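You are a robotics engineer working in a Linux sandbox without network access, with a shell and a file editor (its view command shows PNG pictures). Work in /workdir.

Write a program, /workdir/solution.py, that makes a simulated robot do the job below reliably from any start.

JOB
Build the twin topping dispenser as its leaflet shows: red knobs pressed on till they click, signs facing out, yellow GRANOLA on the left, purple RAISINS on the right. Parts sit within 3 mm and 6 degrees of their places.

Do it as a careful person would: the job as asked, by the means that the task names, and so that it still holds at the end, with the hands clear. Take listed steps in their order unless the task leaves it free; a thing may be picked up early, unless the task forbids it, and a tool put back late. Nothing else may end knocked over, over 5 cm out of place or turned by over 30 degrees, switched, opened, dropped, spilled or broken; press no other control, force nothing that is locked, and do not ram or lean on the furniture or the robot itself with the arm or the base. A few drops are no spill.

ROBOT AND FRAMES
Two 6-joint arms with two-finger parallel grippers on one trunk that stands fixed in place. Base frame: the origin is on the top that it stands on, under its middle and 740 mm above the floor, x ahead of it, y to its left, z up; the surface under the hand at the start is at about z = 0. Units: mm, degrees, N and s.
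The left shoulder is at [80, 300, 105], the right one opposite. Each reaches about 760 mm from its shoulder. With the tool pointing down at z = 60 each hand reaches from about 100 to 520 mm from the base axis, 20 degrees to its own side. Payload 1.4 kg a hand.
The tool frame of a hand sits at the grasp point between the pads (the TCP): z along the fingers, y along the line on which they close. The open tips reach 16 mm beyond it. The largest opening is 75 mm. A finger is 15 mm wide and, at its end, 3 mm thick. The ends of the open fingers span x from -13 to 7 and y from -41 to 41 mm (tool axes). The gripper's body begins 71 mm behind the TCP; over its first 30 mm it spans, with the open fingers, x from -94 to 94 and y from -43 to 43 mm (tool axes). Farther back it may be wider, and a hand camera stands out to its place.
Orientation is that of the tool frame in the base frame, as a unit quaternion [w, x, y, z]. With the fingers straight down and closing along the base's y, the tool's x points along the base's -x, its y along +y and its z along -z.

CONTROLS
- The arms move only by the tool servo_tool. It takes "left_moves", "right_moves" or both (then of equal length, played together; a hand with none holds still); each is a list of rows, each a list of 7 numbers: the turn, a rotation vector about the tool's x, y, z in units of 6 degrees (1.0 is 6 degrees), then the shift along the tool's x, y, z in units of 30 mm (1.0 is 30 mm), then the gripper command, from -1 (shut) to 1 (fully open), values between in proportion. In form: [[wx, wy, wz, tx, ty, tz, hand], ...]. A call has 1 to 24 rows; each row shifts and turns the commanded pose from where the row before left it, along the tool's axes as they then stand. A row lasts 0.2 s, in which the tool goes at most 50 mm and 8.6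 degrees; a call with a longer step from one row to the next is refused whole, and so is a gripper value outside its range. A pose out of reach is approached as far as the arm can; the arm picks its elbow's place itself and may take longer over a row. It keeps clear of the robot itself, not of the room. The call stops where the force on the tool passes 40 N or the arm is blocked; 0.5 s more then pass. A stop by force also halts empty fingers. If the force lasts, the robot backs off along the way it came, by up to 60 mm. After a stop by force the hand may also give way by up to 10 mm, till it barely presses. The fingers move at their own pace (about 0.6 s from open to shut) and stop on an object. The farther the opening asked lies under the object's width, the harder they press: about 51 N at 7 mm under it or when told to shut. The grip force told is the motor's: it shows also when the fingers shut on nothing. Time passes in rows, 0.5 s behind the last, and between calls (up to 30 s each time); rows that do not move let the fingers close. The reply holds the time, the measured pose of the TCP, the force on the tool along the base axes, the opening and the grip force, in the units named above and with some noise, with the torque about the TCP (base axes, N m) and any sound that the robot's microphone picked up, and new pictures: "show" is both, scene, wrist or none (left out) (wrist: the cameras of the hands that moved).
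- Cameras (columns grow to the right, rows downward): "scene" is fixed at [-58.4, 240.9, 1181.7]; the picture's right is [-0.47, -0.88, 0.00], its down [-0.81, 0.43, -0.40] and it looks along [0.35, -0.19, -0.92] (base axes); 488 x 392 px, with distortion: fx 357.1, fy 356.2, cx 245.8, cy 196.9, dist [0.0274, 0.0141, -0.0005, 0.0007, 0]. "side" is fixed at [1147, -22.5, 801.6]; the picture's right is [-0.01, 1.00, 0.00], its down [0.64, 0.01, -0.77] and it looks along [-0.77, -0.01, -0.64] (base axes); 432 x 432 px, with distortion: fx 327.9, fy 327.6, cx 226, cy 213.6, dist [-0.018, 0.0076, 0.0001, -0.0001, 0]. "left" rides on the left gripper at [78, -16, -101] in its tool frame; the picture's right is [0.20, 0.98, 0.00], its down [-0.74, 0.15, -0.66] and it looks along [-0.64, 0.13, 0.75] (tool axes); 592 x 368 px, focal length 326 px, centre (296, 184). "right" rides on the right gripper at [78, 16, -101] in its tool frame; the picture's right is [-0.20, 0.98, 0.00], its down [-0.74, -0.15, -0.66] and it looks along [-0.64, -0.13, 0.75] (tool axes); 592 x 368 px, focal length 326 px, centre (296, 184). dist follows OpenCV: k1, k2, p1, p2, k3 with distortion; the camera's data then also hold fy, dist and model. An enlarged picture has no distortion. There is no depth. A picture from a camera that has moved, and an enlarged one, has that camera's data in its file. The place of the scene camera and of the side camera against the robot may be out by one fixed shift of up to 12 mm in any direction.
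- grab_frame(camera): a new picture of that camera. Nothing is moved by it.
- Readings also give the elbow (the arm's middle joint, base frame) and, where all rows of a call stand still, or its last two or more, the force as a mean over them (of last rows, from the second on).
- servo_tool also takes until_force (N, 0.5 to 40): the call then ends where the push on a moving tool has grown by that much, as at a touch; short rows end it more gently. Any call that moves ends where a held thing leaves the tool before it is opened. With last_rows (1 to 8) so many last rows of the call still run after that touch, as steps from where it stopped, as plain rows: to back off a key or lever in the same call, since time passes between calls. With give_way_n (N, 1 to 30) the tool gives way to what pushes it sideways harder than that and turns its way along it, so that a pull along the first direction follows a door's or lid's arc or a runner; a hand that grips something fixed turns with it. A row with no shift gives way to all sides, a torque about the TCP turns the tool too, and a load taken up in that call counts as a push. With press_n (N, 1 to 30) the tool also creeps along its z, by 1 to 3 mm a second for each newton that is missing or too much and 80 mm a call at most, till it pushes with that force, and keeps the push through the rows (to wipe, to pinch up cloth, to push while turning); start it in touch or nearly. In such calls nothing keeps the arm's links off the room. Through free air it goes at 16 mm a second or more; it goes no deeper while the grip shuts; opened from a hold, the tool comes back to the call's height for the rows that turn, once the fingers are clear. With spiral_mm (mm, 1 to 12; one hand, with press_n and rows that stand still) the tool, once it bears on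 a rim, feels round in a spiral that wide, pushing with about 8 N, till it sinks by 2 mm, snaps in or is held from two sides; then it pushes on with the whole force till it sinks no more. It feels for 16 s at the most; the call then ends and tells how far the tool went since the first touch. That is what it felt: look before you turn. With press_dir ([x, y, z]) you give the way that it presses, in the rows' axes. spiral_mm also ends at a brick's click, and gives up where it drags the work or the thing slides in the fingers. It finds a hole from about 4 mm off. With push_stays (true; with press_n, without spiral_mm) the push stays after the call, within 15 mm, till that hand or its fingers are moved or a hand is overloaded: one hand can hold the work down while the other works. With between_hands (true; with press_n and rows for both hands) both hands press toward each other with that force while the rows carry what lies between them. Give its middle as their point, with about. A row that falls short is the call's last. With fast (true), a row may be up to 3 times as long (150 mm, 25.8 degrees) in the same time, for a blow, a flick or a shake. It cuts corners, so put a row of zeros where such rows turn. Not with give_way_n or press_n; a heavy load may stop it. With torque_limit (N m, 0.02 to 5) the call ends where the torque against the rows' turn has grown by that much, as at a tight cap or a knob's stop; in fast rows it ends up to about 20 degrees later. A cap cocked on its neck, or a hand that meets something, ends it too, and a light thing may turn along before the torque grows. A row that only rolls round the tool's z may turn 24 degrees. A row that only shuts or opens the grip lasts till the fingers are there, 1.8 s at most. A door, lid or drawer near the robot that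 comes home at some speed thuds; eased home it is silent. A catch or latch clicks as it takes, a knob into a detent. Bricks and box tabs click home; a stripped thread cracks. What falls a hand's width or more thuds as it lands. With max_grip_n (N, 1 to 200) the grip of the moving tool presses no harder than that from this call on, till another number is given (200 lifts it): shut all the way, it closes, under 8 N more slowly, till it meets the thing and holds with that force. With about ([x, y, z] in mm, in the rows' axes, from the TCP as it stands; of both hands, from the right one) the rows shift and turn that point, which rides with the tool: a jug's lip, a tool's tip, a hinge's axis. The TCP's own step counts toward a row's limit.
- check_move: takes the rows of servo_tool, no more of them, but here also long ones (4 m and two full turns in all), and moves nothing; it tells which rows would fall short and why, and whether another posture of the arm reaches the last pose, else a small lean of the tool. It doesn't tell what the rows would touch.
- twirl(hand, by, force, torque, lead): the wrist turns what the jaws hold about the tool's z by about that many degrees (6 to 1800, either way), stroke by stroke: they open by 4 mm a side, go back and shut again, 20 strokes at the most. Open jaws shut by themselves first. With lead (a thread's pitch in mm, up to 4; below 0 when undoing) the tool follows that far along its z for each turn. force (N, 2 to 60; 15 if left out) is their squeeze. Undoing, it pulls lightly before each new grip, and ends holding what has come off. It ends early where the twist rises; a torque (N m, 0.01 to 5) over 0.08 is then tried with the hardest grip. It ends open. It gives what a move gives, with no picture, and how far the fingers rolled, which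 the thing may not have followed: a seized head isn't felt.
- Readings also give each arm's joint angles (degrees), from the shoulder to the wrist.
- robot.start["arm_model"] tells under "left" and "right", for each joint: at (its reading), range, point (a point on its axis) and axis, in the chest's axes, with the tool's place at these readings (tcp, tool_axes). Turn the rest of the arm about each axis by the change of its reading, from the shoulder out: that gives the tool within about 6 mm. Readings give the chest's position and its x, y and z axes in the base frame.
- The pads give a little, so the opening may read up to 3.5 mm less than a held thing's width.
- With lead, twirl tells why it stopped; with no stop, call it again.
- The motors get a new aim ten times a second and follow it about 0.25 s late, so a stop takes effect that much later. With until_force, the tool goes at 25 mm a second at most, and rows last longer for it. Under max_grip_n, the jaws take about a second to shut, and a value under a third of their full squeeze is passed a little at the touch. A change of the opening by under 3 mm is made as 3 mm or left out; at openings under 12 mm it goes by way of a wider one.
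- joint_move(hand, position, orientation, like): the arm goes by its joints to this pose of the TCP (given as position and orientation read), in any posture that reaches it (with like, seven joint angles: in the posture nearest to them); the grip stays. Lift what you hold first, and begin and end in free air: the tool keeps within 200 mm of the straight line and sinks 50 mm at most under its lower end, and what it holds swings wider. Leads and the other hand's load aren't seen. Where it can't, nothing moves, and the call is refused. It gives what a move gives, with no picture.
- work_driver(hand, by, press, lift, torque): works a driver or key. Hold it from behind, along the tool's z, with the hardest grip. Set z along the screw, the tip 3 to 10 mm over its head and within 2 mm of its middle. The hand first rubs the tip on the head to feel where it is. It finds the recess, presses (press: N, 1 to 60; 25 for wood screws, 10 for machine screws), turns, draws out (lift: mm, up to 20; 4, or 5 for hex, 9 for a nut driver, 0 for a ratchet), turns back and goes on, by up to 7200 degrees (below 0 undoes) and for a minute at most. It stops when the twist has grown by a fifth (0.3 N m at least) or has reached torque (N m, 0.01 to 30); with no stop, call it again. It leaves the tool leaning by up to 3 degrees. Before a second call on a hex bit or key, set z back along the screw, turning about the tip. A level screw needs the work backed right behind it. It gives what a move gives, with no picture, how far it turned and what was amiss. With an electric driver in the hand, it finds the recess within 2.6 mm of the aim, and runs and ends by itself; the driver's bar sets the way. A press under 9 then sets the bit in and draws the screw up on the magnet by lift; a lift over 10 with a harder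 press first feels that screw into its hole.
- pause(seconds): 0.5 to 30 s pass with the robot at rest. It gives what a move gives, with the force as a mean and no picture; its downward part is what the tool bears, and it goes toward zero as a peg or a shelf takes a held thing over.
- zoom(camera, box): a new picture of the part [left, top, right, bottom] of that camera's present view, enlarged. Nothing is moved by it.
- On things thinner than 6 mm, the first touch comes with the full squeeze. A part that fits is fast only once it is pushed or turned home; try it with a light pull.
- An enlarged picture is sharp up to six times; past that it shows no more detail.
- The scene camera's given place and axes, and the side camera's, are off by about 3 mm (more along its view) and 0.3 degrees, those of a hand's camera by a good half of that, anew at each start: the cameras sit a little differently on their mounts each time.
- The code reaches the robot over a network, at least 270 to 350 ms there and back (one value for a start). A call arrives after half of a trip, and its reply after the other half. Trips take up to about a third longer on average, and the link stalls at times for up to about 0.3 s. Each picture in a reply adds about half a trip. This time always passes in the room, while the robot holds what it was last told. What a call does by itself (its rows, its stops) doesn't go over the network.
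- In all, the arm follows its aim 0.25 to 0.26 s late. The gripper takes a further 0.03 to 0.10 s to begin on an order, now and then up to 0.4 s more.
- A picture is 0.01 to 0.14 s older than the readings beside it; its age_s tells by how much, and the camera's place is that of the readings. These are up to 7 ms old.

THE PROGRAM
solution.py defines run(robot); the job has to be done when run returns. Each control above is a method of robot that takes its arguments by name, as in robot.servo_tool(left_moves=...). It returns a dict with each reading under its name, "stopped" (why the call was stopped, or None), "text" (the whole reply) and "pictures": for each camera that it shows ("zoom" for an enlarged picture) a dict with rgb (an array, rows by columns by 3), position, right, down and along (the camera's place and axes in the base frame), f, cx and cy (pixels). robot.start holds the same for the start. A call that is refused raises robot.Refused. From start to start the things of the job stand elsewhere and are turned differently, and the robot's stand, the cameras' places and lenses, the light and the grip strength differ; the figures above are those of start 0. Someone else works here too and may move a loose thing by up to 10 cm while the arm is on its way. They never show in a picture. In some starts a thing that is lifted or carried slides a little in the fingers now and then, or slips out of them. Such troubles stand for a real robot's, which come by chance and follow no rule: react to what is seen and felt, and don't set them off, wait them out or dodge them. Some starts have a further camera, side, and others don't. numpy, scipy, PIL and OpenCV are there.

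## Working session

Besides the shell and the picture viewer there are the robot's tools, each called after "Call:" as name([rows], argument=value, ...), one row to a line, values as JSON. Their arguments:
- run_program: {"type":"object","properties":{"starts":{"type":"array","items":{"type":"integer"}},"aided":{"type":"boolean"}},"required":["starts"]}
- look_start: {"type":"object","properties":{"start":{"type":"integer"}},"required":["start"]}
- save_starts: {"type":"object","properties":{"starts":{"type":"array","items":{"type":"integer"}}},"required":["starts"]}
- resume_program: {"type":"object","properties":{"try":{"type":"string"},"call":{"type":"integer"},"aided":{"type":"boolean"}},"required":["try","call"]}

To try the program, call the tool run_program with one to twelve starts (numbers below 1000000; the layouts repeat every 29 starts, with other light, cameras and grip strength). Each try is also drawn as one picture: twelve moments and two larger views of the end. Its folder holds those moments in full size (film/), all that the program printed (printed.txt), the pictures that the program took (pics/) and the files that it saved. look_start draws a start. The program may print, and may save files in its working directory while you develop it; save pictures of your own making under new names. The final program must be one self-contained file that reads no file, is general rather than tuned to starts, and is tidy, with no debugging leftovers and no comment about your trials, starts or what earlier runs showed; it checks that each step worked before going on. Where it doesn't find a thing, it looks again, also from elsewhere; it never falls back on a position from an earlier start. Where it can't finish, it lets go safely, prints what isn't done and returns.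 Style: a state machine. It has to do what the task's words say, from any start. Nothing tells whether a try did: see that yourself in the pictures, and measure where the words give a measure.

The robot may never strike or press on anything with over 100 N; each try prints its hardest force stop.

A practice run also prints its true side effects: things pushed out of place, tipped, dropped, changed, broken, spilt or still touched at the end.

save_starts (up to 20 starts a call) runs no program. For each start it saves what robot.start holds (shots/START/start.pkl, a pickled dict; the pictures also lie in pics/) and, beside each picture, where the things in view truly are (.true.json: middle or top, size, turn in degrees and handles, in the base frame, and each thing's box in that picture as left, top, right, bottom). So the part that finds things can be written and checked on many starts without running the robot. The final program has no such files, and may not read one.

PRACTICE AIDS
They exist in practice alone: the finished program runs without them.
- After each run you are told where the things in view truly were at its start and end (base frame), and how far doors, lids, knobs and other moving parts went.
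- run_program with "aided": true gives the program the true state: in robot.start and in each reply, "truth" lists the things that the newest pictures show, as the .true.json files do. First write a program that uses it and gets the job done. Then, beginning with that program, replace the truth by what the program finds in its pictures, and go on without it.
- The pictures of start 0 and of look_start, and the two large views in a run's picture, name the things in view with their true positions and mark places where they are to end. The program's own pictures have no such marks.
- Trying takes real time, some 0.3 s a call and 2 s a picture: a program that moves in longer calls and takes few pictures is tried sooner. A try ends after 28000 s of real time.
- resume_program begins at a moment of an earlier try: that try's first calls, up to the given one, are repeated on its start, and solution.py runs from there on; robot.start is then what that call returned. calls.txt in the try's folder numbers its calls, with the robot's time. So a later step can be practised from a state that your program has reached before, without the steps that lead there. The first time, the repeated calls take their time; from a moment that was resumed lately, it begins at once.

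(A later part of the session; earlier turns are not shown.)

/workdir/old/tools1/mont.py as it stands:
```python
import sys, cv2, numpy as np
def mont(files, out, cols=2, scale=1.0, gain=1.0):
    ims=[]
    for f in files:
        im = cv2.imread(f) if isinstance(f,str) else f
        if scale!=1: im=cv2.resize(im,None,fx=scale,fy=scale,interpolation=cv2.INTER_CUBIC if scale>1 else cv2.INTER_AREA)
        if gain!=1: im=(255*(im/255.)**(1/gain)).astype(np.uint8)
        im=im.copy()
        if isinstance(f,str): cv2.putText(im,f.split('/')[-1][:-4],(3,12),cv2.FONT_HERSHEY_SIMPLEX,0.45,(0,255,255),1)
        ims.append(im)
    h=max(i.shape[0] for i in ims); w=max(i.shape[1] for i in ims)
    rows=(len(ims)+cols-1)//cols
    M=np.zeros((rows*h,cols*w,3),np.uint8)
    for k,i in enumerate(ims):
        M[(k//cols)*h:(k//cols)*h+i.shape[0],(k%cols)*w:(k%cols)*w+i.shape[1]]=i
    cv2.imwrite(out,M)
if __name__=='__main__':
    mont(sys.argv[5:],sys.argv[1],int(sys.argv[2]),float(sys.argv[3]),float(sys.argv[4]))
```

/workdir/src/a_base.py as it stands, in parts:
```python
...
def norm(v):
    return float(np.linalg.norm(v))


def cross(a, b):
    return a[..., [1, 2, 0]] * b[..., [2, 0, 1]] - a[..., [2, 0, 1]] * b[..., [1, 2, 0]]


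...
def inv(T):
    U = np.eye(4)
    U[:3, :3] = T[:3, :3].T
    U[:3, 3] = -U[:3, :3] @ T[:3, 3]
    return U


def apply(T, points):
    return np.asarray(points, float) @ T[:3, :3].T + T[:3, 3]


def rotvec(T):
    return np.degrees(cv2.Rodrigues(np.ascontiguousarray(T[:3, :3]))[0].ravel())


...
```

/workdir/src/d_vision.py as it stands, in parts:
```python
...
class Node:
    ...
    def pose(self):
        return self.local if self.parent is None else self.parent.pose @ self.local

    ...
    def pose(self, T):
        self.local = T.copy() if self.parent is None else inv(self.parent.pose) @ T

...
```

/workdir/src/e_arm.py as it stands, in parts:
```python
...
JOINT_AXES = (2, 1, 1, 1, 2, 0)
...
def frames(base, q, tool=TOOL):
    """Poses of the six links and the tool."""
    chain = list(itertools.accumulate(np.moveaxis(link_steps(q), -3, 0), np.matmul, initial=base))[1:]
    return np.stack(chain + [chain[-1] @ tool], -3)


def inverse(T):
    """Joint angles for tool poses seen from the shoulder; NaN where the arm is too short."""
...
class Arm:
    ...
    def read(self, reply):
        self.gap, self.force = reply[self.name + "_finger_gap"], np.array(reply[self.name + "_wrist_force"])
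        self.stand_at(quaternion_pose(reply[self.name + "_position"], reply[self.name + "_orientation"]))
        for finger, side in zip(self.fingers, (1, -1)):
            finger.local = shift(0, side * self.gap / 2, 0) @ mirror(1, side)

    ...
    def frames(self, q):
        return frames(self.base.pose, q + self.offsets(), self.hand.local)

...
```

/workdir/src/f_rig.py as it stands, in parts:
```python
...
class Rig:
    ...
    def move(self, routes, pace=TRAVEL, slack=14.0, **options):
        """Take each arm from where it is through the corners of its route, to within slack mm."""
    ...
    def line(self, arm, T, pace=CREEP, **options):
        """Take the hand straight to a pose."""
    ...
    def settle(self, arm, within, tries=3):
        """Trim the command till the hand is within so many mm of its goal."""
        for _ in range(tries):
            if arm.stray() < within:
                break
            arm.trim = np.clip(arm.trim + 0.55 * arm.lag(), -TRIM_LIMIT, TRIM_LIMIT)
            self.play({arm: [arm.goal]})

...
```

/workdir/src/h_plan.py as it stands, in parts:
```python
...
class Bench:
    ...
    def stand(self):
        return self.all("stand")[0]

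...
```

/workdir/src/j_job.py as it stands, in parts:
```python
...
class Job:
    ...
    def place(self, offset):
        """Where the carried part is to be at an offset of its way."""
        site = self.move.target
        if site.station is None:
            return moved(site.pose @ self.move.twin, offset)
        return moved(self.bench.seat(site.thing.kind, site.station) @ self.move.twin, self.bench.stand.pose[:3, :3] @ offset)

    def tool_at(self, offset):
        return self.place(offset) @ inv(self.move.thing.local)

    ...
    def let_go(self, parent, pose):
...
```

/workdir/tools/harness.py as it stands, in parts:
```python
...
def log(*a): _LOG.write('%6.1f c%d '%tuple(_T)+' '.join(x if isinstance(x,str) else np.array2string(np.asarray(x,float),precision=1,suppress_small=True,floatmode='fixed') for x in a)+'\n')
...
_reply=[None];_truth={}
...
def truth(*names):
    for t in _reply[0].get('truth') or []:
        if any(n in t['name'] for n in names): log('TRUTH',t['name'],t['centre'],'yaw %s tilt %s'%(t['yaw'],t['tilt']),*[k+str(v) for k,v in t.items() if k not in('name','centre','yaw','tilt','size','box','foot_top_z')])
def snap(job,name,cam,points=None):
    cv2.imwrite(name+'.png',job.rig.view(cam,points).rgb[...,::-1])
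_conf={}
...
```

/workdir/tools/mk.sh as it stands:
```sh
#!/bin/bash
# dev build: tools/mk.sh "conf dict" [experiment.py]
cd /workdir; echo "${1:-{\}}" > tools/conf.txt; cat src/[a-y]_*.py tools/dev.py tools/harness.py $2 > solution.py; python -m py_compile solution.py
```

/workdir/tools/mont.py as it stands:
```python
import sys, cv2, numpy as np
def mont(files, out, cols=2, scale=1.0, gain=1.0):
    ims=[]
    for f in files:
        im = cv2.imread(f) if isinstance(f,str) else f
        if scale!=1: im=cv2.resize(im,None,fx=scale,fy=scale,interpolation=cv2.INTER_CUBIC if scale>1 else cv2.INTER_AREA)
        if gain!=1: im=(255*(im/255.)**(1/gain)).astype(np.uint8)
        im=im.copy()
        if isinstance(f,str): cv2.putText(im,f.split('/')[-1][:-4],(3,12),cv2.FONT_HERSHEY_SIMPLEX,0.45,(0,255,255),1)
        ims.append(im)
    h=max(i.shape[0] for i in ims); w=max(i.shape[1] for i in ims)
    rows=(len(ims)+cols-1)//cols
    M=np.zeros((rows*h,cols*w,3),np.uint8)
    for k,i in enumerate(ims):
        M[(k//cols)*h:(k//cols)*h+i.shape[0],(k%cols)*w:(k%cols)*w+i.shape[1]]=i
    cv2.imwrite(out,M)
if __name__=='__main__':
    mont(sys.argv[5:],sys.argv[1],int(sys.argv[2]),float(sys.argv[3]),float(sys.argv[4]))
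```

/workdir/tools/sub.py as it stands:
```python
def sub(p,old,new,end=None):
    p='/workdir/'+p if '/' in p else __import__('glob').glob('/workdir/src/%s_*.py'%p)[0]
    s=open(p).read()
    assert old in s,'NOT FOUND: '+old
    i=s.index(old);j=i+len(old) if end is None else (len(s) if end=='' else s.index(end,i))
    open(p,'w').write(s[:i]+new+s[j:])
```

```bash
cd /workdir && grep -v "TRUTH wheel hous\|TRUTH paddle wheel \[1\|red knob \[ 226\|END" runs/021_start3/log.txt | cut -c1-170 | tail -90; python tools/mont.py v/a.png 5 .8 1.2 runs/021_start3/s[0-9]*.png
```

```text
1344.4 c1035    mv l n3 lag [-0.2 -0.3  0.1  1.1 -0.1  2.3] F [-1.0  1.5 -1.5] gap 41.0
1344.4 c1035 y=-20 knob [  1.1 -20.1  -2.4] turn [-0.3 -0.3 -0.1] F [ 0.9 -1.6 -1.5] | 
1344.4 c1035 t: 1344.4
left_position: [281.7, 152.3, 130.8]
left_orientation: [0.475, 0.646, 0.57, -0.18]
left_wrist_force: [-1.0, 1.5, -1.5]
left_wrist_torque: [-0.02, -0.06, -0.01]
left_finger_gap: 41.0
left_grip_force: 58.4
left_joint angles: [12.9, -37.8, 0.0, 145.1, 27.8, 43.1, -64.0]
left_elbow: [-78.1, 331.9, 313.8]
right_position: [88.5, -26.1, 271.5]
right_orientation: [0.333, -0.387, 0.814, 0.278]
right_wrist_force: [-0.1, -0.3, 0.7]
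right_wrist_torque: [-0.01, -0.01, -0.02]
right_finger_gap: 52.9
right_grip_force: 0.0
right_joint angles: [91.6, -27.6, 0.0, 103.3, 56.0, 110.3, 31.5]
right_elbow: [63.0, -402.0, 339.0]
left joints allow a turn about the tool's z of: [50.0, -200.0]
chest position: [0.0, 0.1, 105.0]
chest axes: [[1.0, 0.0, 0.0], [0.0, 1.0, 0.0], [0.0, 0.0, 1.0]]
1345.7 c1036    mv l n2 lag [-0.0  0.0  0.3 -0.2  0.3 -0.3] F [-0.5  0.6  0.2] gap 41.0
1345.7 c1036 y=-17 knob [ -0.0 -16.6   0.3] turn [-0.1  0.0 -0.3] F [ 0.5 -0.6  0.2] | 
1345.7 c1037 TRUTH dispenser stand [231.0  67.0  54.0] yaw -177.0 tilt 0
1345.7 c1037 TRUTH paddle wheel [295.0  81.0 127.0] yaw -177.0 tilt 90
1345.7 c1037 TRUTH red knob [292.0 134.0 127.0] yaw 4.0 tilt 89
1347.4 c1038    mv l n2 lag [-0.1 -0.1  0.1  0.6 -0.7  1.0] F [-1.1  0.2 -0.5] gap 41.0
1347.4 c1038 y=-14 knob [  0.6 -14.7  -1.1] turn [-0.1 -0.1 -0.1] F [ 1.1 -0.3 -0.5] | 
1348.7 c1039    mv l n2 lag [ 0.1  0.0  0.3  0.1 -0.1  0.5] F [0.0 1.3 1.2] gap 41.0
1348.7 c1039 y=-11 knob [  0.3 -11.1  -0.5] turn [ 0.1 -0.0 -0.4] F [-0.1 -1.3  1.2] | 
1348.7 c1040 TRUTH dispenser stand [231.0  67.0  54.0] yaw -177.0 tilt 0
1348.7 c1040 TRUTH paddle wheel [295.0  80.0 127.0] yaw -177.0 tilt 90
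1348.7 c1040 TRUTH red knob [292.0 129.0 126.0] yaw 4.0 tilt 90
1350.5 c1041    mv l n2 lag [ 0.1  0.1  0.3 -0.2 -0.4  0.2] F [-0.1  1.0  0.1] gap 41.0
1350.5 c1041 y=-8 knob [-0.0 -8.3 -0.3] turn [ 0.1  0.0 -0.4] F [ 0.0 -1.0  0.1] | 
1351.7 c1042    mv l n2 lag [-0.0  0.0  0.2  0.5 -0.4  0.5] F [-0.2  0.2  1.3] gap 41.0
1351.7 c1042 y=-5 knob [ 0.6 -5.4 -0.5] turn [-0.0  0.0 -0.2] F [ 0.2 -0.2  1.3] | 
1351.7 c1043 TRUTH dispenser stand [231.0  67.0  54.0] yaw -177.0 tilt 0
1351.7 c1043 TRUTH paddle wheel [296.0  79.0 127.0] yaw -176.0 tilt 90
1351.7 c1043 TRUTH red knob [292.0 123.0 127.0] yaw 4.0 tilt 89
1353.6 c1044    mv l n2 lag [-0.2  0.0 -0.4 -0.3 -2.8  0.4] F [-0.6  4.5  1.7] gap 41.0
1353.6 c1044 y=-2 knob [-0.6 -4.9 -0.5] turn [-0.2  0.0  0.4] F [ 0.3 -4.5  1.7] | 
1354.8 c1045    mv l n2 lag [-0.6 -0.2 -1.2 -1.4 -5.2 -0.3] F [-4.1  6.8  1.6] gap 41.0
1354.8 c1045 y=1 knob [-2.2 -4.3  0.0] turn [-0.6 -0.2  1.2] F [ 3.7 -7.0  1.6] | 
1354.8 c1046 TRUTH dispenser stand [231.0  67.0  54.0] yaw -177.0 tilt 0
1354.8 c1046 TRUTH paddle wheel [298.0  79.0 127.0] yaw -177.0 tilt 90
1354.8 c1046 TRUTH red knob [295.0 123.0 127.0] yaw 4.0 tilt 89
1356.5 c1047    mv l n2 lag [-0.9 -0.3 -1.4 -1.2 -7.5  0.2] F [-4.6 10.2  4.1] gap 41.0
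1356.5 c1047 y=4 knob [-2.2 -3.7 -0.7] turn [-0.9 -0.2  1.4] F [  4.0 -10.5   4.1] | 
1357.8 c1048    mv l n2 lag [ -1.4  -0.6  -2.2  -1.3 -10.7   0.9] F [-6.2 12.1  5.6] gap 41.0
1357.8 c1048 y=8 knob [-2.8 -3.2 -1.6] turn [-1.5 -0.5  2.2] F [  5.4 -12.5   5.6] | 
1357.8 c1049 TRUTH dispenser stand [231.0  67.0  54.0] yaw -177.0 tilt 0
1357.8 c1049 TRUTH paddle wheel [299.0  79.0 127.0] yaw -177.0 tilt 90
1357.8 c1049 TRUTH red knob [295.0 122.0 127.0] yaw 5.0 tilt 88
1359.5 c1050    mv l n2 lag [ -1.8  -0.9  -2.5  -0.7 -13.6   2.6] F [-7.8 16.2  7.9] gap 41.0
1359.5 c1050 y=12 knob [-2.4 -2.2 -3.5] turn [-1.8 -0.7  2.4] F [  6.8 -16.7   7.9] | heard: snap
1360.8 c1051    mv l n2 lag [-1.7  0.6 -1.7 -3.0 -9.4  0.2] F [-3.2 10.6  3.3] gap 41.0
1360.8 c1051 y=16 knob [-4.2  6.3 -0.8] turn [-1.7  0.7  1.7] F [  2.5 -10.8   3.3] | 
1360.8 c1052 TRUTH dispenser stand [235.0  62.0  54.0] yaw -179.0 tilt 0
1360.8 c1052 TRUTH paddle wheel [301.0  71.0 127.0] yaw -177.0 tilt 90
1360.8 c1052 TRUTH red knob [298.0 113.0 127.0] yaw 4.0 tilt 90
1362.4 c1053    mv l n2 lag [ -2.1   0.7  -2.1  -2.9 -13.0   0.6] F [-5.9 13.6  5.2] gap 41.0
1362.4 c1053 y=20 knob [-4.5  6.5 -1.4] turn [-2.2  0.8  2.0] F [  5.0 -14.0   5.2] | 
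1363.9 c1054    mv l n3 lag [ -3.1   0.8  -2.3  -2.7 -15.9   1.7] F [-6.0 16.4  5.2] gap 41.0
1363.9 c1054 y=25 knob [-4.5  8.4 -2.9] turn [-3.1  0.9  2.3] F [  5.0 -16.8   5.2] | 
1363.9 c1055 TRUTH dispenser stand [235.0  61.0  55.0] yaw -179.0 tilt 0
1363.9 c1055 TRUTH paddle wheel [301.0  69.0 128.0] yaw -177.0 tilt 90
1363.9 c1055 TRUTH red knob [298.0 112.0 128.0] yaw 4.0 tilt 89
1365.9 c1056    mv l n3 lag [ -3.8   0.8  -2.9  -2.7 -19.9   1.8] F [-7.1 17.9  6.8] gap 41.0
1365.9 c1056 y=30 knob [-5.0  9.2 -3.3] turn [-3.9  1.0  2.8] F [  6.0 -18.3   6.8] | 
1367.3 c1057    mv l n3 lag [ -3.5   1.8  -2.4  -6.3 -15.5   0.8] F [-2.4 11.6  3.4] gap 41.0
1367.3 c1057 y=35 knob [-8.2 19.0 -2.0] turn [-3.5  2.0  2.3] F [  1.7 -11.7   3.4] | 
1367.3 c1058 TRUTH dispenser stand [238.0  53.0  54.0] yaw 178.0 tilt 0
1367.3 c1058 TRUTH paddle wheel [304.0  59.0 127.0] yaw -178.0 tilt 92
1367.3 c1058 TRUTH red knob [302.0 101.0 126.0] yaw 5.0 tilt 91
1369.3 c1059    mv l n3 lag [ -3.9   1.5  -2.8  -6.4 -19.6   3.5] F [-4.7 15.6  4.3] gap 41.0
1369.3 c1059 y=40 knob [-8.7 19.8 -5.0] turn [-4.0  1.7  2.7] F [  3.7 -15.9   4.3] | 
1370.8 c1060    mv l n3 lag [ -5.1   1.3  -3.7  -5.9 -24.8   4.4] F [-7.4 18.7  6.8] gap 41.0
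1370.8 c1060 y=46 knob [-8.9 20.2 -6.4] turn [-5.2  1.6  3.6] F [  6.2 -19.1   6.8] | 
1370.8 c1061 TRUTH dispenser stand [238.0  53.0  54.0] yaw 178.0 tilt 0
1370.8 c1061 TRUTH paddle wheel [304.0  58.0 128.0] yaw -178.0 tilt 93
1370.8 c1061 TRUTH red knob [303.0 101.0 126.0] yaw 6.0 tilt 92
```

View /workdir/v/a.png

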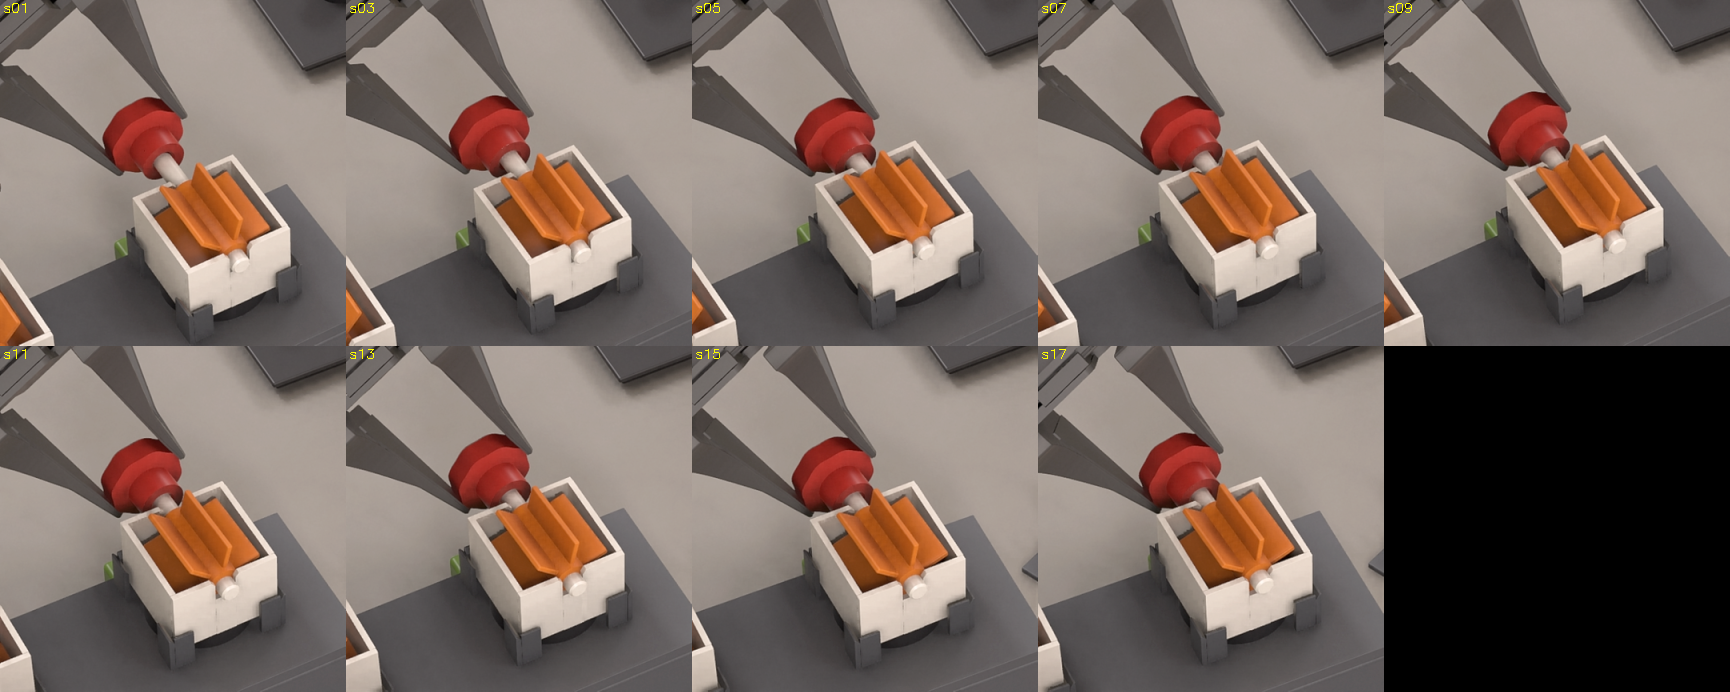

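```bash
cd /workdir
cat > tools/x2.py <<'EOF'
KP=np.array([80,80,80,10,10,10.])
def jac(arm,q,point):
    F=arm.frames(q);ax=np.array([F[k,:3,a] for k,a in enumerate(JOINT_AXES)])
    return ax,cross(ax,point-F[:6,:3,3])/1000
def experiment(job):
    arm,knob=job.move.arm,job.move.thing;rig=job.rig
    R=job.bench.stand.pose[:3,:3]
    def show(tag):
        r=_reply[0];ax,lin=jac(arm,arm.q,arm.hand.pose[:3,3])
        tau=-(lin@arm.force+ax@np.array(r[arm.name+'_wrist_torque']));dq=inverse(inv(arm.shoulder)@arm.aim)-arm.q
        log(tag,'knob',(knob.pose-job.place(np.zeros(3)))[:3,3]@R,'turn',rotvec(knob.pose@inv(job.place(np.zeros(3))))@R,'F',arm.force@R,'tau*10',10*tau,'dq',dq,'|',' '.join(l for l in r['text'].split('\n') if 'heard' in l)[:150])
        return 'snap' in r['text']
    for y in (-17,-11,-6): rig.line(arm,job.tool_at(np.array([0,y,0.])),6)
    rig.settle(arm,1,1);show('on')
    q0=arm.goal;ax,lin=jac(arm,q0,knob.pose[:3,3])
    for f in _conf['forces']:
        W=R@(0,f,-_conf['down'](f))
        rig.move({arm:[q0+np.degrees(lin@W/KP)]},6,slack=200)
        if show('f=%.1f'%f): break
    snap(job,'s1','side',knob.middle+R@(0,25,0)+55*np.vstack([np.eye(3),-np.eye(3)]));truth('stand','knob','wheel')
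    rig.move({arm:[q0]},9,slack=200);show('back')
    job.let_go(job.bench.stand,knob.pose)
    snap(job,'s2','side',knob.middle+R@(0,25,0)+55*np.vstack([np.eye(3),-np.eye(3)]));truth('stand','knob','wheel')
EOF
tools/mk.sh "dict(resume='/workdir/runs/020_start3/job_end.pkl',tmax=400,forces=np.arange(3,16,1.),down=lambda f:0)" tools/x2.py
```

```text
(no output)
```

Call:
resume_program(try="020_start3", call=1034, aided=true)

```text
start 3: the program ran to its end; ended at 1373 s after 22 calls; force stops 0; side effects: none; picture: runs/022_start3/film.png
truly, at the start (base frame, mm): dispenser stand middle [233.0, 67.0, 54.0], turned -177.0 degrees; catch pan middle [385.0, 440.0, 11.0], turned 174.0 degrees; black chute middle [185.0, 254.0, 19.0], turned 143.0 degrees; wheel housing middle [377.0, 317.0, 20.0], turned -92.0 degrees; paddle wheel middle [466.0, 188.0, 21.0], turned -81.0 degrees; clear hopper middle [555.0, 510.0, 53.0], turned -149.0 degrees; granola sign middle [437.0, 72.0, 22.0], turned -67.0 degrees; hopper cover middle [485.0, 295.0, 16.0], turned -90.0 degrees; catch pan middle [326.0, -196.0, 11.0], turned -105.0 degrees; black chute middle [277.0, -83.0, 19.0], turned 52.0 degrees; wheel housing middle [178.0, -160.0, 20.0], turned -173.0 degrees; paddle wheel middle [482.0, -14.0, 21.0], turned -85.0 degrees; clear hopper middle [455.0, -343.0, 53.0], turned -122.0 degrees; raisins sign middle [484.0, 93.0, 22.0], turned -67.0 degrees; hopper cover middle [485.0, -115.0, 16.0], turned -90.0 degrees; red knob middle [203.0, 373.0, 15.0], turned 22.0 degrees
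truly, at the end (base frame, mm): dispenser stand middle [232.0, 67.0, 54.0], turned -177.0 degrees; catch pan middle [165.0, 90.0, 21.0], turned -176.0 degrees; black chute middle [297.0, 69.0, 76.0], turned 175.0 degrees; wheel housing middle [165.0, 63.0, 115.0], turned -177.0 degrees; paddle wheel middle [165.0, 74.0, 127.0], turned -177.0 degrees; clear hopper middle [555.0, 510.0, 53.0], turned -149.0 degrees; granola sign middle [437.0, 72.0, 22.0], turned -67.0 degrees; hopper cover middle [485.0, 295.0, 16.0], turned -90.0 degrees; catch pan middle [295.0, 98.0, 21.0], turned -176.0 degrees; black chute middle [166.0, 62.0, 76.0], turned 108.0 degrees; wheel housing middle [297.0, 70.0, 115.0], turned -176.0 degrees; paddle wheel middle [296.0, 79.0, 127.0], turned -175.0 degrees; clear hopper middle [455.0, -343.0, 53.0], turned -122.0 degrees; raisins sign middle [484.0, 93.0, 22.0], turned -67.0 degrees; hopper cover middle [485.0, -115.0, 16.0], turned -90.0 degrees; red knob middle [292.0, 124.0, 126.0], turned 12.0 degrees
placed 9 cpu 1 calls 1056
```

```bash
cd /workdir; grep -v "TRUTH wheel hous\|TRUTH paddle wheel \[1\|red knob \[ 226\|END\|  mv\|HEARD" runs/022_start3/log.txt | cut -c8-200 | sed 's/  */ /g' | tail -40
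```

```text
c1038 on knob [ 0.5 -5.4 -0.3] turn [ 0.0 -0.3 -0.2] F [ 1.3 -0.8 -0.6] tau*10 [ 0.6 -1.2 -5.2 -3.4 0.5 0.8] dq [-1.0 0.7 -0.2 -1.6 1.0 -0.9] | 
c1039 f=3.0 knob [ 0.8 -4.0 3.5] turn [ 0.4 -0.0 -0.6] F [ 1.1 -1.8 -0.8] tau*10 [-2.3 -1.4 -6.3 -4.0 -1.8 0.5] dq [-1.5 0.4 -0.0 -2.9 -1.0 -1.0] | 
c1040 f=4.0 knob [ 0.9 -3.8 2.5] turn [ 0.5 -0.0 -0.6] F [ 0.1 -3.9 -0.1] tau*10 [-7.9 0.4 -3.0 -2.5 -4.5 -0.6] dq [-1.5 0.4 0.1 -3.0 -1.7 -0.9] | 
c1041 f=5.0 knob [ 1.2 -3.3 3.5] turn [ 0.6 0.3 -0.7] F [-0.4 -4.7 0.5] tau*10 [-10.7 1.0 -1.1 -2.2 -6.2 -0.5] dq [-1.6 0.7 -0.0 -3.2 -2.5 -0.8] | 
c1042 f=6.0 knob [ 0.5 -3.1 2.1] turn [ 0.3 0.0 -0.8] F [ 2.1 -5.6 -0.8] tau*10 [ -8.5 -1.0 -11.0 -8.2 -5.1 0.7] dq [-1.7 0.5 -0.2 -3.7 -3.2 -0.9] | 
c1043 f=7.0 knob [ 0.8 -2.7 4.3] turn [ 0.7 0.5 -0.9] F [ 0.5 -5.6 0.8] tau*10 [-11.7 1.7 -2.6 -4.1 -6.4 0.4] dq [-1.9 0.6 -0.0 -3.8 -3.7 -1.0] | 
c1044 f=8.0 knob [ 0.5 -2.3 5.3] turn [ 0.7 0.7 -1.0] F [ 1.0 -7.3 -2.1] tau*10 [-14.1 -4.0 -15.2 -9.3 -9.0 0.3] dq [-1.9 0.9 -0.1 -4.2 -4.5 -1.0] | 
c1045 f=9.0 knob [ 0.0 -1.5 6.6] turn [ 1.0 0.7 -0.8] F [ 0.1 -8.4 0.6] tau*10 [-18.6 1.7 -4.2 -5.2 -10.3 0.1] dq [-2.0 1.1 -0.0 -4.2 -5.2 -0.6] | 
c1046 f=10.0 knob [ 0.0 -1.1 7.1] turn [ 1.4 1.0 -1.4] F [ 0.9 -8.0 1.7] tau*10 [-16.6 4.2 -1.2 -4.8 -8.5 0.7] dq [-2.6 1.0 -0.3 -4.3 -5.0 -0.9] | 
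c1047 f=11.0 knob [-0.0 -0.4 7.8] turn [ 1.0 0.9 -1.4] F [-0.4 -9.8 2.7] tau*10 [-22.3 6.6 3.8 -2.4 -11.3 -0.5] dq [-2.3 0.8 -0.2 -5.1 -6.2 -1.1] | 
c1048 f=12.0 knob [ 0.3 -0.2 8.2] turn [ 1.4 1.1 -1.6] F [ -0.7 -10.0 2.6] tau*10 [-23.7 6.3 3.9 -2.1 -12.6 -0.7] dq [-2.7 0.5 -0.0 -5.2 -6.4 -1.3] | 
c1049 f=13.0 knob [ 0.3 1.6 10.3] turn [ 1.7 1.4 -1.8] F [ 0.5 -10.0 0.6] tau*10 [-21.9 1.4 -6.6 -7.4 -12.4 0.6] dq [-2.6 0.6 -0.3 -5.0 -7.0 -1.0] | 
c1050 f=14.0 knob [-0.2 7.8 20.2] turn [ 3.1 3.4 -3.5] F [ 2.3 -8.8 -0.7] tau*10 [-16.8 -0.0 -12.7 -10.2 -10.0 1.1] dq [-2.3 1.0 -0.1 -4.0 -6.5 -1.5] | 
c1051 f=15.0 knob [-0.1 8.3 20.5] turn [ 3.3 3.4 -3.7] F [ 0.4 -10.8 3.1] tau*10 [-23.3 8.4 3.7 -3.4 -11.5 -0.5] dq [-2.5 1.1 0.3 -4.2 -6.9 -1.6] | 
c1052 TRUTH dispenser stand [232.0 67.0 54.0] yaw -177.0 tilt 0
c1052 TRUTH paddle wheel [297.0 68.0 145.0] yaw 180.0 tilt 87
c1052 TRUTH red knob [297.0 111.0 146.0] yaw 5.0 tilt 92
c1053 back knob [-0.4 -6.7 -0.2] turn [-0.2 -0.1 0.0] F [ 0.3 -0.7 -0.5] tau*10 [-1.0 -1.8 -3.7 -2.3 -0.3 1.0] dq [-1.0 0.4 0.3 -1.3 0.8 -1.0] | 
c1056 TRUTH dispenser stand [232.0 67.0 54.0] yaw -177.0 tilt 0
c1056 TRUTH paddle wheel [296.0 79.0 127.0] yaw -175.0 tilt 90
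c1056 TRUTH red knob [292.0 124.0 126.0] yaw 12.0 tilt 95
```

```bash
cd /workdir && tools/mk.sh "dict(resume='/workdir/runs/020_start3/job_end.pkl',tmax=400,forces=np.arange(4,25,1.5),down=lambda f:0.8*f)" tools/x2.py
```

```text
(no output)
```

Call:
resume_program(try="020_start3", call=1034, aided=true)

```text
start 3: the program ran to its end; ended at 1377 s after 22 calls; force stops 0; side effects: none; picture: runs/023_start3/film.png
truly, at the start (base frame, mm): dispenser stand middle [233.0, 67.0, 54.0], turned -177.0 degrees; catch pan middle [385.0, 440.0, 11.0], turned 174.0 degrees; black chute middle [185.0, 254.0, 19.0], turned 143.0 degrees; wheel housing middle [377.0, 317.0, 20.0], turned -92.0 degrees; paddle wheel middle [466.0, 188.0, 21.0], turned -81.0 degrees; clear hopper middle [555.0, 510.0, 53.0], turned -149.0 degrees; granola sign middle [437.0, 72.0, 22.0], turned -67.0 degrees; hopper cover middle [485.0, 295.0, 16.0], turned -90.0 degrees; catch pan middle [326.0, -196.0, 11.0], turned -105.0 degrees; black chute middle [277.0, -83.0, 19.0], turned 52.0 degrees; wheel housing middle [178.0, -160.0, 20.0], turned -173.0 degrees; paddle wheel middle [482.0, -14.0, 21.0], turned -85.0 degrees; clear hopper middle [455.0, -343.0, 53.0], turned -122.0 degrees; raisins sign middle [484.0, 93.0, 22.0], turned -67.0 degrees; hopper cover middle [485.0, -115.0, 16.0], turned -90.0 degrees; red knob middle [203.0, 373.0, 15.0], turned 22.0 degrees
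truly, at the end (base frame, mm): dispenser stand middle [231.0, 67.0, 54.0], turned -177.0 degrees; catch pan middle [164.0, 90.0, 21.0], turned -176.0 degrees; black chute middle [296.0, 70.0, 76.0], turned 176.0 degrees; wheel housing middle [165.0, 63.0, 115.0], turned -177.0 degrees; paddle wheel middle [165.0, 75.0, 127.0], turned -177.0 degrees; clear hopper middle [555.0, 510.0, 53.0], turned -149.0 degrees; granola sign middle [437.0, 72.0, 22.0], turned -67.0 degrees; hopper cover middle [485.0, 295.0, 16.0], turned -90.0 degrees; catch pan middle [295.0, 99.0, 21.0], turned -176.0 degrees; black chute middle [166.0, 62.0, 76.0], turned 109.0 degrees; wheel housing middle [296.0, 70.0, 115.0], turned -177.0 degrees; paddle wheel middle [296.0, 79.0, 127.0], turned -176.0 degrees; clear hopper middle [455.0, -343.0, 53.0], turned -122.0 degrees; raisins sign middle [484.0, 93.0, 22.0], turned -67.0 degrees; hopper cover middle [485.0, -115.0, 16.0], turned -90.0 degrees; red knob middle [293.0, 124.0, 126.0], turned 10.0 degrees
placed 9 cpu 1 calls 1056
```

```bash
cd /workdir; grep -v "TRUTH wheel hous\|TRUTH paddle wheel \[1\|red knob \[ 226\|END\|  mv\|HEARD" runs/023_start3/log.txt | cut -c8-200 | sed 's/  */ /g;s/tau.*dq/dq/' | tail -40
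```

```text
c1037 on knob [ 0.4 -6.3 -0.4] turn [ 0.0 -0.3 -0.0] F [ 0.7 -0.5 -0.2] dq [-1.0 0.8 0.2 -1.5 0.8 -0.7] | 
c1038 f=4.0 knob [ 1.9 -5.4 -1.3] turn [ 0.0 -0.4 -0.2] F [-1.8 -2.4 2.7] dq [-1.3 1.4 0.8 0.7 -1.2 -0.9] | 
c1039 f=5.5 knob [ 1.9 -5.1 -1.6] turn [ 0.2 -0.6 -0.5] F [-1.7 -4.9 5.1] dq [-1.8 1.4 1.1 1.3 -1.2 -1.2] | 
c1040 f=7.0 knob [ 1.9 -4.7 -1.9] turn [-0.1 -0.6 -0.4] F [-1.7 -7.0 4.4] dq [-1.7 1.6 1.4 1.9 -2.4 -1.2] | 
c1041 f=8.5 knob [ 2.1 -4.7 -2.2] turn [ 0.1 -0.9 -0.5] F [-1.0 -7.0 6.1] dq [-2.2 1.6 1.8 2.4 -2.5 -1.3] | 
c1042 f=10.0 knob [ 2.5 -4.5 -2.6] turn [-0.1 -0.7 -0.6] F [-2.3 -8.1 7.9] dq [-2.3 1.9 2.0 2.9 -3.3 -1.7] | 
c1043 f=11.5 knob [ 2.4 -4.6 -3.2] turn [-0.2 -0.8 -0.6] F [-1.6 -8.1 7.9] dq [-2.5 2.0 2.3 3.5 -4.0 -1.8] | 
c1044 f=13.0 knob [ 2.9 -4.6 -4.1] turn [-0.3 -1.0 -0.7] F [-3.1 -8.4 7.6] dq [-2.7 2.1 2.6 3.9 -4.5 -2.0] | 
c1045 f=14.5 knob [ 2.9 -4.5 -6.0] turn [-0.4 -1.3 -0.7] F [-3.5 -9.9 8.9] dq [-2.9 2.1 2.7 4.6 -5.1 -2.1] | 
c1046 f=16.0 knob [ 3.1 -4.5 -5.8] turn [-0.3 -1.0 -0.7] F [ -4.8 -12.4 10.2] dq [-3.1 2.6 2.7 5.5 -5.7 -2.2] | 
c1047 f=17.5 knob [ 3.6 -4.6 -6.9] turn [-0.4 -1.3 -0.9] F [ -4.2 -11.4 10.2] dq [-3.5 2.4 3.2 5.7 -6.1 -2.7] | 
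c1048 f=19.0 knob [ 4.2 -4.3 -8.1] turn [-0.6 -1.4 -1.0] F [ 0.7 -13.7 10.1] dq [-3.5 2.7 3.4 6.3 -7.0 -2.7] | 
c1049 f=20.5 knob [ 4.3 -4.4 -8.3] turn [-0.6 -1.6 -0.9] F [ -3.0 -13.8 11.6] dq [-3.7 2.8 3.7 6.8 -7.5 -2.7] | 
c1050 f=22.0 knob [ 4.8 -4.5 -8.8] turn [-0.6 -1.6 -0.7] F [ -3.5 -15.2 13.2] dq [-3.8 3.4 3.7 7.6 -8.4 -2.5] | 
c1051 f=23.5 knob [ 5.0 -4.6 -9.2] turn [-0.7 -1.7 -0.8] F [ -3.6 -15.4 13.7] dq [-4.1 3.4 4.1 8.0 -8.8 -2.9] | 
c1052 TRUTH dispenser stand [231.0 67.0 54.0] yaw -177.0 tilt 0
c1052 TRUTH paddle wheel [295.0 79.0 127.0] yaw -176.0 tilt 91
c1052 TRUTH red knob [292.0 122.0 126.0] yaw 5.0 tilt 91
c1053 back knob [-1.3 -6.9 1.3] turn [-0.1 0.0 0.1] F [-0.2 0.3 0.3] dq [-0.9 0.2 -0.0 -1.7 0.7 -0.6] | 
c1056 TRUTH dispenser stand [231.0 67.0 54.0] yaw -177.0 tilt 0
c1056 TRUTH paddle wheel [296.0 79.0 127.0] yaw -176.0 tilt 90
c1056 TRUTH red knob [293.0 124.0 126.0] yaw 10.0 tilt 95
```

```bash
cd /workdir
grep "tau" runs/023_start3/log.txt | sed 's/  */ /g;s/knob.*F/F/' | cut -c8-200 | sed -n '1p;4p;7p;10p;13p;15p'
```

```text
c1037 on F [ 0.7 -0.5 -0.2] tau*10 [ 0.4 -0.7 -2.7 -2.1 0.1 0.2] dq [-1.0 0.8 0.2 -1.5 0.8 -0.7] | 
c1040 f=7.0 F [-1.7 -7.0 4.4] tau*10 [-18.6 12.1 16.9 6.0 -7.1 -1.0] dq [-1.7 1.6 1.4 1.9 -2.4 -1.2] | 
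c1043 f=11.5 F [-1.6 -8.1 7.9] tau*10 [-20.9 20.4 29.5 10.0 -6.4 -1.3] dq [-2.5 2.0 2.3 3.5 -4.0 -1.8] | 
c1046 f=16.0 F [ -4.8 -12.4 10.2] tau*10 [-35.8 25.9 41.3 15.8 -14.1 -3.2] dq [-3.1 2.6 2.7 5.5 -5.7 -2.2] | 
c1049 f=20.5 F [ -3.0 -13.8 11.6] tau*10 [-36.4 30.2 43.0 14.5 -13.0 -2.1] dq [-3.7 2.8 3.7 6.8 -7.5 -2.7] | 
c1051 f=23.5 F [ -3.6 -15.4 13.7] tau*10 [-40.9 35.4 51.3 17.6 -14.3 -2.6] dq [-4.1 3.4 4.1 8.0 -8.8 -2.9] | 
```

```bash
cd /workdir && cat > /tmp/e.py <<'EOF'
exec(open('/workdir/tools/sub.py').read())
sub('tools/x2.py',"    q0=arm.goal;","""    q0=arm.goal;ax,lin=jac(arm,q0,apply(knob.pose,6*Z));W=np.zeros(3);last=np.zeros(3)
    for f in _conf['forces']:
        want=R@(0,f,-_conf['down'](f))
        W=W+1.3*(want-last)+0.6*(last+arm.force)*(norm(last)>0);last=want
        rig.move({arm:[q0+np.degrees(lin@W/KP)]},6,slack=200)
        if show('f=%.1f W %.0f'%(f,norm(W))): break
""","    snap(job,'s1'")
EOF
python /tmp/e.py; tools/mk.sh "dict(resume='/workdir/runs/020_start3/job_end.pkl',tmax=400,forces=np.arange(4,27,1.5),down=lambda f:0.8*f)" tools/x2.py
```

```text
(no output)
```

Call:
resume_program(try="020_start3", call=1034, aided=true)

```text
start 3: the program ran to its end; ended at 1377 s after 21 calls; force stops 0; side effects: none; picture: runs/024_start3/film.png
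truly, at the start (base frame, mm): dispenser stand middle [233.0, 67.0, 54.0], turned -177.0 degrees; catch pan middle [385.0, 440.0, 11.0], turned 174.0 degrees; black chute middle [185.0, 254.0, 19.0], turned 143.0 degrees; wheel housing middle [377.0, 317.0, 20.0], turned -92.0 degrees; paddle wheel middle [466.0, 188.0, 21.0], turned -81.0 degrees; clear hopper middle [555.0, 510.0, 53.0], turned -149.0 degrees; granola sign middle [437.0, 72.0, 22.0], turned -67.0 degrees; hopper cover middle [485.0, 295.0, 16.0], turned -90.0 degrees; catch pan middle [326.0, -196.0, 11.0], turned -105.0 degrees; black chute middle [277.0, -83.0, 19.0], turned 52.0 degrees; wheel housing middle [178.0, -160.0, 20.0], turned -173.0 degrees; paddle wheel middle [482.0, -14.0, 21.0], turned -85.0 degrees; clear hopper middle [455.0, -343.0, 53.0], turned -122.0 degrees; raisins sign middle [484.0, 93.0, 22.0], turned -67.0 degrees; hopper cover middle [485.0, -115.0, 16.0], turned -90.0 degrees; red knob middle [203.0, 373.0, 15.0], turned 22.0 degrees
truly, at the end (base frame, mm): dispenser stand middle [231.0, 67.0, 54.0], turned -177.0 degrees; catch pan middle [164.0, 90.0, 21.0], turned -176.0 degrees; black chute middle [296.0, 70.0, 76.0], turned 176.0 degrees; wheel housing middle [165.0, 63.0, 115.0], turned -177.0 degrees; paddle wheel middle [165.0, 75.0, 127.0], turned -177.0 degrees; clear hopper middle [555.0, 510.0, 53.0], turned -149.0 degrees; granola sign middle [437.0, 72.0, 22.0], turned -67.0 degrees; hopper cover middle [485.0, 295.0, 16.0], turned -90.0 degrees; catch pan middle [295.0, 99.0, 21.0], turned -176.0 degrees; black chute middle [166.0, 62.0, 76.0], turned 108.0 degrees; wheel housing middle [297.0, 70.0, 115.0], turned -177.0 degrees; paddle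 wheel middle [296.0, 81.0, 127.0], turned -176.0 degrees; clear hopper middle [455.0, -343.0, 53.0], turned -122.0 degrees; raisins sign middle [484.0, 93.0, 22.0], turned -67.0 degrees; hopper cover middle [485.0, -115.0, 16.0], turned -90.0 degrees; red knob middle [293.0, 123.0, 127.0], turned 4.0 degrees
placed 9 cpu 1 calls 1055
```

```bash
cd /workdir; grep -v "TRUTH wheel hous\|TRUTH paddle wheel \[1\|red knob \[ 226\|END\|  mv\|HEARD" runs/024_start3/log.txt | cut -c8-200 | sed 's/  */ /g;s/tau.*|/|/' | tail -40;  tools/mk.sh "dict(resume='/workdir/runs/020_start3/job_end.pkl',tmax=400,forces=np.arange(4,22,1.),down=lambda f:0.45*f)" tools/x2.py
```

```text
c1038 on knob [ 0.6 -5.5 -0.3] turn [ 0.1 -0.1 -0.2] F [ 0.6 0.1 -0.6] | 
c1039 f=4.0 W 7 knob [ 1.5 -4.8 -1.5] turn [ 0.1 -0.7 -0.2] F [-0.6 -5.1 3.6] | 
c1040 f=5.5 W 9 knob [ 1.9 -5.0 -1.7] turn [ 0.0 -0.8 -0.2] F [-2.9 -4.8 4.0] | 
c1041 f=7.0 W 12 knob [ 1.0 -4.8 -1.6] turn [-0.0 -0.2 -0.3] F [ 0.7 -6.1 6.0] | 
c1042 f=8.5 W 14 knob [ 1.9 -4.3 -2.6] turn [-0.0 -0.5 -0.4] F [-0.1 -7.9 7.3] | 
c1043 f=10.0 W 17 knob [ 2.1 -4.3 -4.0] turn [-0.2 -0.8 -0.5] F [ -1.0 -10.9 7.2] | 
c1044 f=11.5 W 19 knob [ 1.9 -4.6 -5.7] turn [-0.4 -1.0 -0.6] F [ -0.4 -10.6 9.0] | 
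c1045 f=13.0 W 22 knob [ 2.5 -4.3 -6.1] turn [-0.3 -1.1 -0.6] F [ 1.5 -13.7 10.7] | 
c1046 f=14.5 W 24 knob [ 3.0 -4.0 -6.7] turn [-0.4 -1.1 -0.6] F [ -1.4 -13.4 10.5] | 
c1047 f=16.0 W 28 knob [ 3.2 -4.2 -7.5] turn [-0.3 -1.1 -0.8] F [ 2.6 -15.7 12.6] | 
c1048 f=17.5 W 30 knob [ 4.2 -3.7 -8.4] turn [-0.4 -1.8 -0.4] F [ -2.6 -19.4 14.4] | 
c1049 f=19.0 W 32 knob [ 3.5 -4.2 -8.4] turn [-0.5 -1.4 -0.7] F [ 1.0 -17.1 15.1] | 
c1050 f=20.5 W 35 knob [ 4.7 -3.1 -9.0] turn [-0.3 -1.6 -0.6] F [ 0.3 -23.1 16.9] | heard: snap
c1051 TRUTH dispenser stand [231.0 67.0 54.0] yaw -177.0 tilt 0
c1051 TRUTH paddle wheel [295.0 79.0 127.0] yaw -176.0 tilt 92
c1051 TRUTH red knob [292.0 121.0 126.0] yaw 6.0 tilt 92
c1052 back knob [-1.0 -6.3 0.3] turn [-0.2 0.2 0.3] F [-3.2 1.6 1.1] | 
c1055 TRUTH dispenser stand [231.0 67.0 54.0] yaw -177.0 tilt 0
c1055 TRUTH paddle wheel [296.0 81.0 127.0] yaw -176.0 tilt 90
c1055 TRUTH red knob [293.0 123.0 127.0] yaw 4.0 tilt 90
```

Call:
resume_program(try="020_start3", call=1034, aided=true)

```text
start 3: the program ran to its end; ended at 1385 s after 27 calls; force stops 0; side effects: none; picture: runs/025_start3/film.png
truly, at the start (base frame, mm): dispenser stand middle [233.0, 67.0, 54.0], turned -177.0 degrees; catch pan middle [385.0, 440.0, 11.0], turned 174.0 degrees; black chute middle [185.0, 254.0, 19.0], turned 143.0 degrees; wheel housing middle [377.0, 317.0, 20.0], turned -92.0 degrees; paddle wheel middle [466.0, 188.0, 21.0], turned -81.0 degrees; clear hopper middle [555.0, 510.0, 53.0], turned -149.0 degrees; granola sign middle [437.0, 72.0, 22.0], turned -67.0 degrees; hopper cover middle [485.0, 295.0, 16.0], turned -90.0 degrees; catch pan middle [326.0, -196.0, 11.0], turned -105.0 degrees; black chute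 middle [277.0, -83.0, 19.0], turned 52.0 degrees; wheel housing middle [178.0, -160.0, 20.0], turned -173.0 degrees; paddle wheel middle [482.0, -14.0, 21.0], turned -85.0 degrees; clear hopper middle [455.0, -343.0, 53.0], turned -122.0 degrees; raisins sign middle [484.0, 93.0, 22.0], turned -67.0 degrees; hopper cover middle [485.0, -115.0, 16.0], turned -90.0 degrees; red knob middle [203.0, 373.0, 15.0], turned 22.0 degrees
truly, at the end (base frame, mm): dispenser stand middle [235.0, 54.0, 54.0], turned 178.0 degrees; catch pan middle [170.0, 84.0, 21.0], turned 178.0 degrees; black chute middle [300.0, 50.0, 76.0], turned 171.0 degrees; wheel housing middle [168.0, 57.0, 115.0], turned 178.0 degrees; paddle wheel middle [169.0, 69.0, 127.0], turned 178.0 degrees; clear hopper middle [555.0, 510.0, 53.0], turned -149.0 degrees; granola sign middle [437.0, 72.0, 22.0], turned -67.0 degrees; hopper cover middle [485.0, 295.0, 16.0], turned -90.0 degrees; catch pan middle [300.0, 80.0, 21.0], turned 178.0 degrees; black chute middle [170.0, 56.0, 76.0], turned 103.0 degrees; wheel housing middle [300.0, 51.0, 115.0], turned 177.0 degrees; paddle wheel middle [300.0, 60.0, 127.0], turned 178.0 degrees; clear hopper middle [455.0, -343.0, 53.0], turned -122.0 degrees; raisins sign middle [484.0, 93.0, 22.0], turned -67.0 degrees; hopper cover middle [485.0, -115.0, 16.0], turned -90.0 degrees; red knob middle [302.0, 103.0, 127.0], turned -2.0 degrees
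placed 9 cpu 1 calls 1061
```

```bash
cd /workdir; grep -v "TRUTH wheel hous\|TRUTH paddle wheel \[1\|red knob \[ 226\|END\|  mv\|HEARD" runs/025_start3/log.txt | cut -c8-200 | sed 's/  */ /g;s/tau.*|/|/' | tail -40
```

```text
c1038 on knob [ 0.0 -5.4 -0.2] turn [-0.1 -0.1 -0.0] F [-1.8 -2.1 1.5] | 
c1039 f=4.0 W 6 knob [ 1.5 -4.7 -0.6] turn [ 0.0 -0.6 -0.1] F [-0.9 -4.5 2.8] | 
c1040 f=5.0 W 7 knob [ 0.9 -4.1 -0.3] turn [ 0.2 -0.4 -0.4] F [ 1.3 -6.3 1.4] | 
c1041 f=6.0 W 8 knob [ 1.6 -4.5 -1.1] turn [ 0.1 -0.6 -0.4] F [-0.3 -4.1 1.7] | 
c1042 f=7.0 W 10 knob [ 2.1 -4.2 -1.6] turn [ 0.1 -0.9 -0.5] F [ 2.7 -6.2 1.2] | 
c1043 f=8.0 W 13 knob [ 3.2 -4.3 -2.5] turn [ 0.2 -1.0 -0.5] F [-2.3 -8.5 5.6] | 
c1044 f=9.0 W 13 knob [ 2.8 -3.6 -1.0] turn [ 0.2 -0.5 -0.6] F [-1.4 -8.2 3.5] | 
c1045 f=10.0 W 15 knob [ 2.9 -3.4 -1.5] turn [ 0.1 -0.5 -0.5] F [ -1.1 -12.5 7.7] | 
c1046 f=11.0 W 15 knob [ 1.9 -3.5 -0.2] turn [ 0.5 -0.3 -0.6] F [ 0.1 -8.6 2.7] | 
c1047 f=12.0 W 18 knob [ 2.6 -3.3 -2.5] turn [-0.1 -0.6 -0.9] F [ 0.9 -12.5 5.2] | 
c1048 f=13.0 W 19 knob [ 3.2 -2.8 -2.3] turn [ 0.3 -0.9 -0.7] F [ -0.8 -15.3 7.2] | 
c1049 f=14.0 W 19 knob [ 2.5 -2.6 -2.8] turn [ 0.2 -0.7 -0.7] F [ 1.2 -13.0 4.1] | 
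c1050 f=15.0 W 21 knob [ 3.3 -2.5 -5.0] turn [-0.0 -1.2 -0.9] F [ -0.9 -14.2 6.1] | 
c1051 f=16.0 W 24 knob [ 3.1 -1.2 -4.5] turn [ 0.2 -0.7 -1.1] F [ -2.2 -12.8 6.5] | 
c1052 f=17.0 W 27 knob [ 2.2 1.8 -2.1] turn [ 0.6 0.1 -2.1] F [ -2.6 -14.1 6.2] | 
c1053 f=18.0 W 30 knob [ 1.1 4.7 -2.0] turn [ 1.2 0.6 -2.8] F [ -2.8 -13.3 4.4] | 
c1054 f=19.0 W 36 knob [ 0.4 7.2 -2.5] turn [ 1.5 1.0 -3.3] F [ -3.1 -12.7 5.0] | 
c1055 f=20.0 W 42 knob [ 0.8 14.3 -1.1] turn [ 2.4 1.9 -4.6] F [ -4.8 -11.8 4.2] | 
c1056 f=21.0 W 49 knob [ 0.1 18.0 -1.1] turn [ 2.7 2.5 -5.4] F [ -5.5 -12.5 4.9] | heard: snap
c1057 TRUTH dispenser stand [235.0 54.0 54.0] yaw 178.0 tilt 0
c1057 TRUTH paddle wheel [299.0 59.0 129.0] yaw 180.0 tilt 92
c1057 TRUTH red knob [299.0 102.0 127.0] yaw 4.0 tilt 93
c1058 back knob [ 3.9 4.5 11.4] turn [ 2.6 0.9 -2.7] F [ 1.7 3.2 -1.7] | 
c1061 TRUTH dispenser stand [235.0 54.0 54.0] yaw 178.0 tilt 0
c1061 TRUTH paddle wheel [300.0 60.0 127.0] yaw 178.0 tilt 90
c1061 TRUTH red knob [302.0 103.0 127.0] yaw -2.0 tilt 90
```

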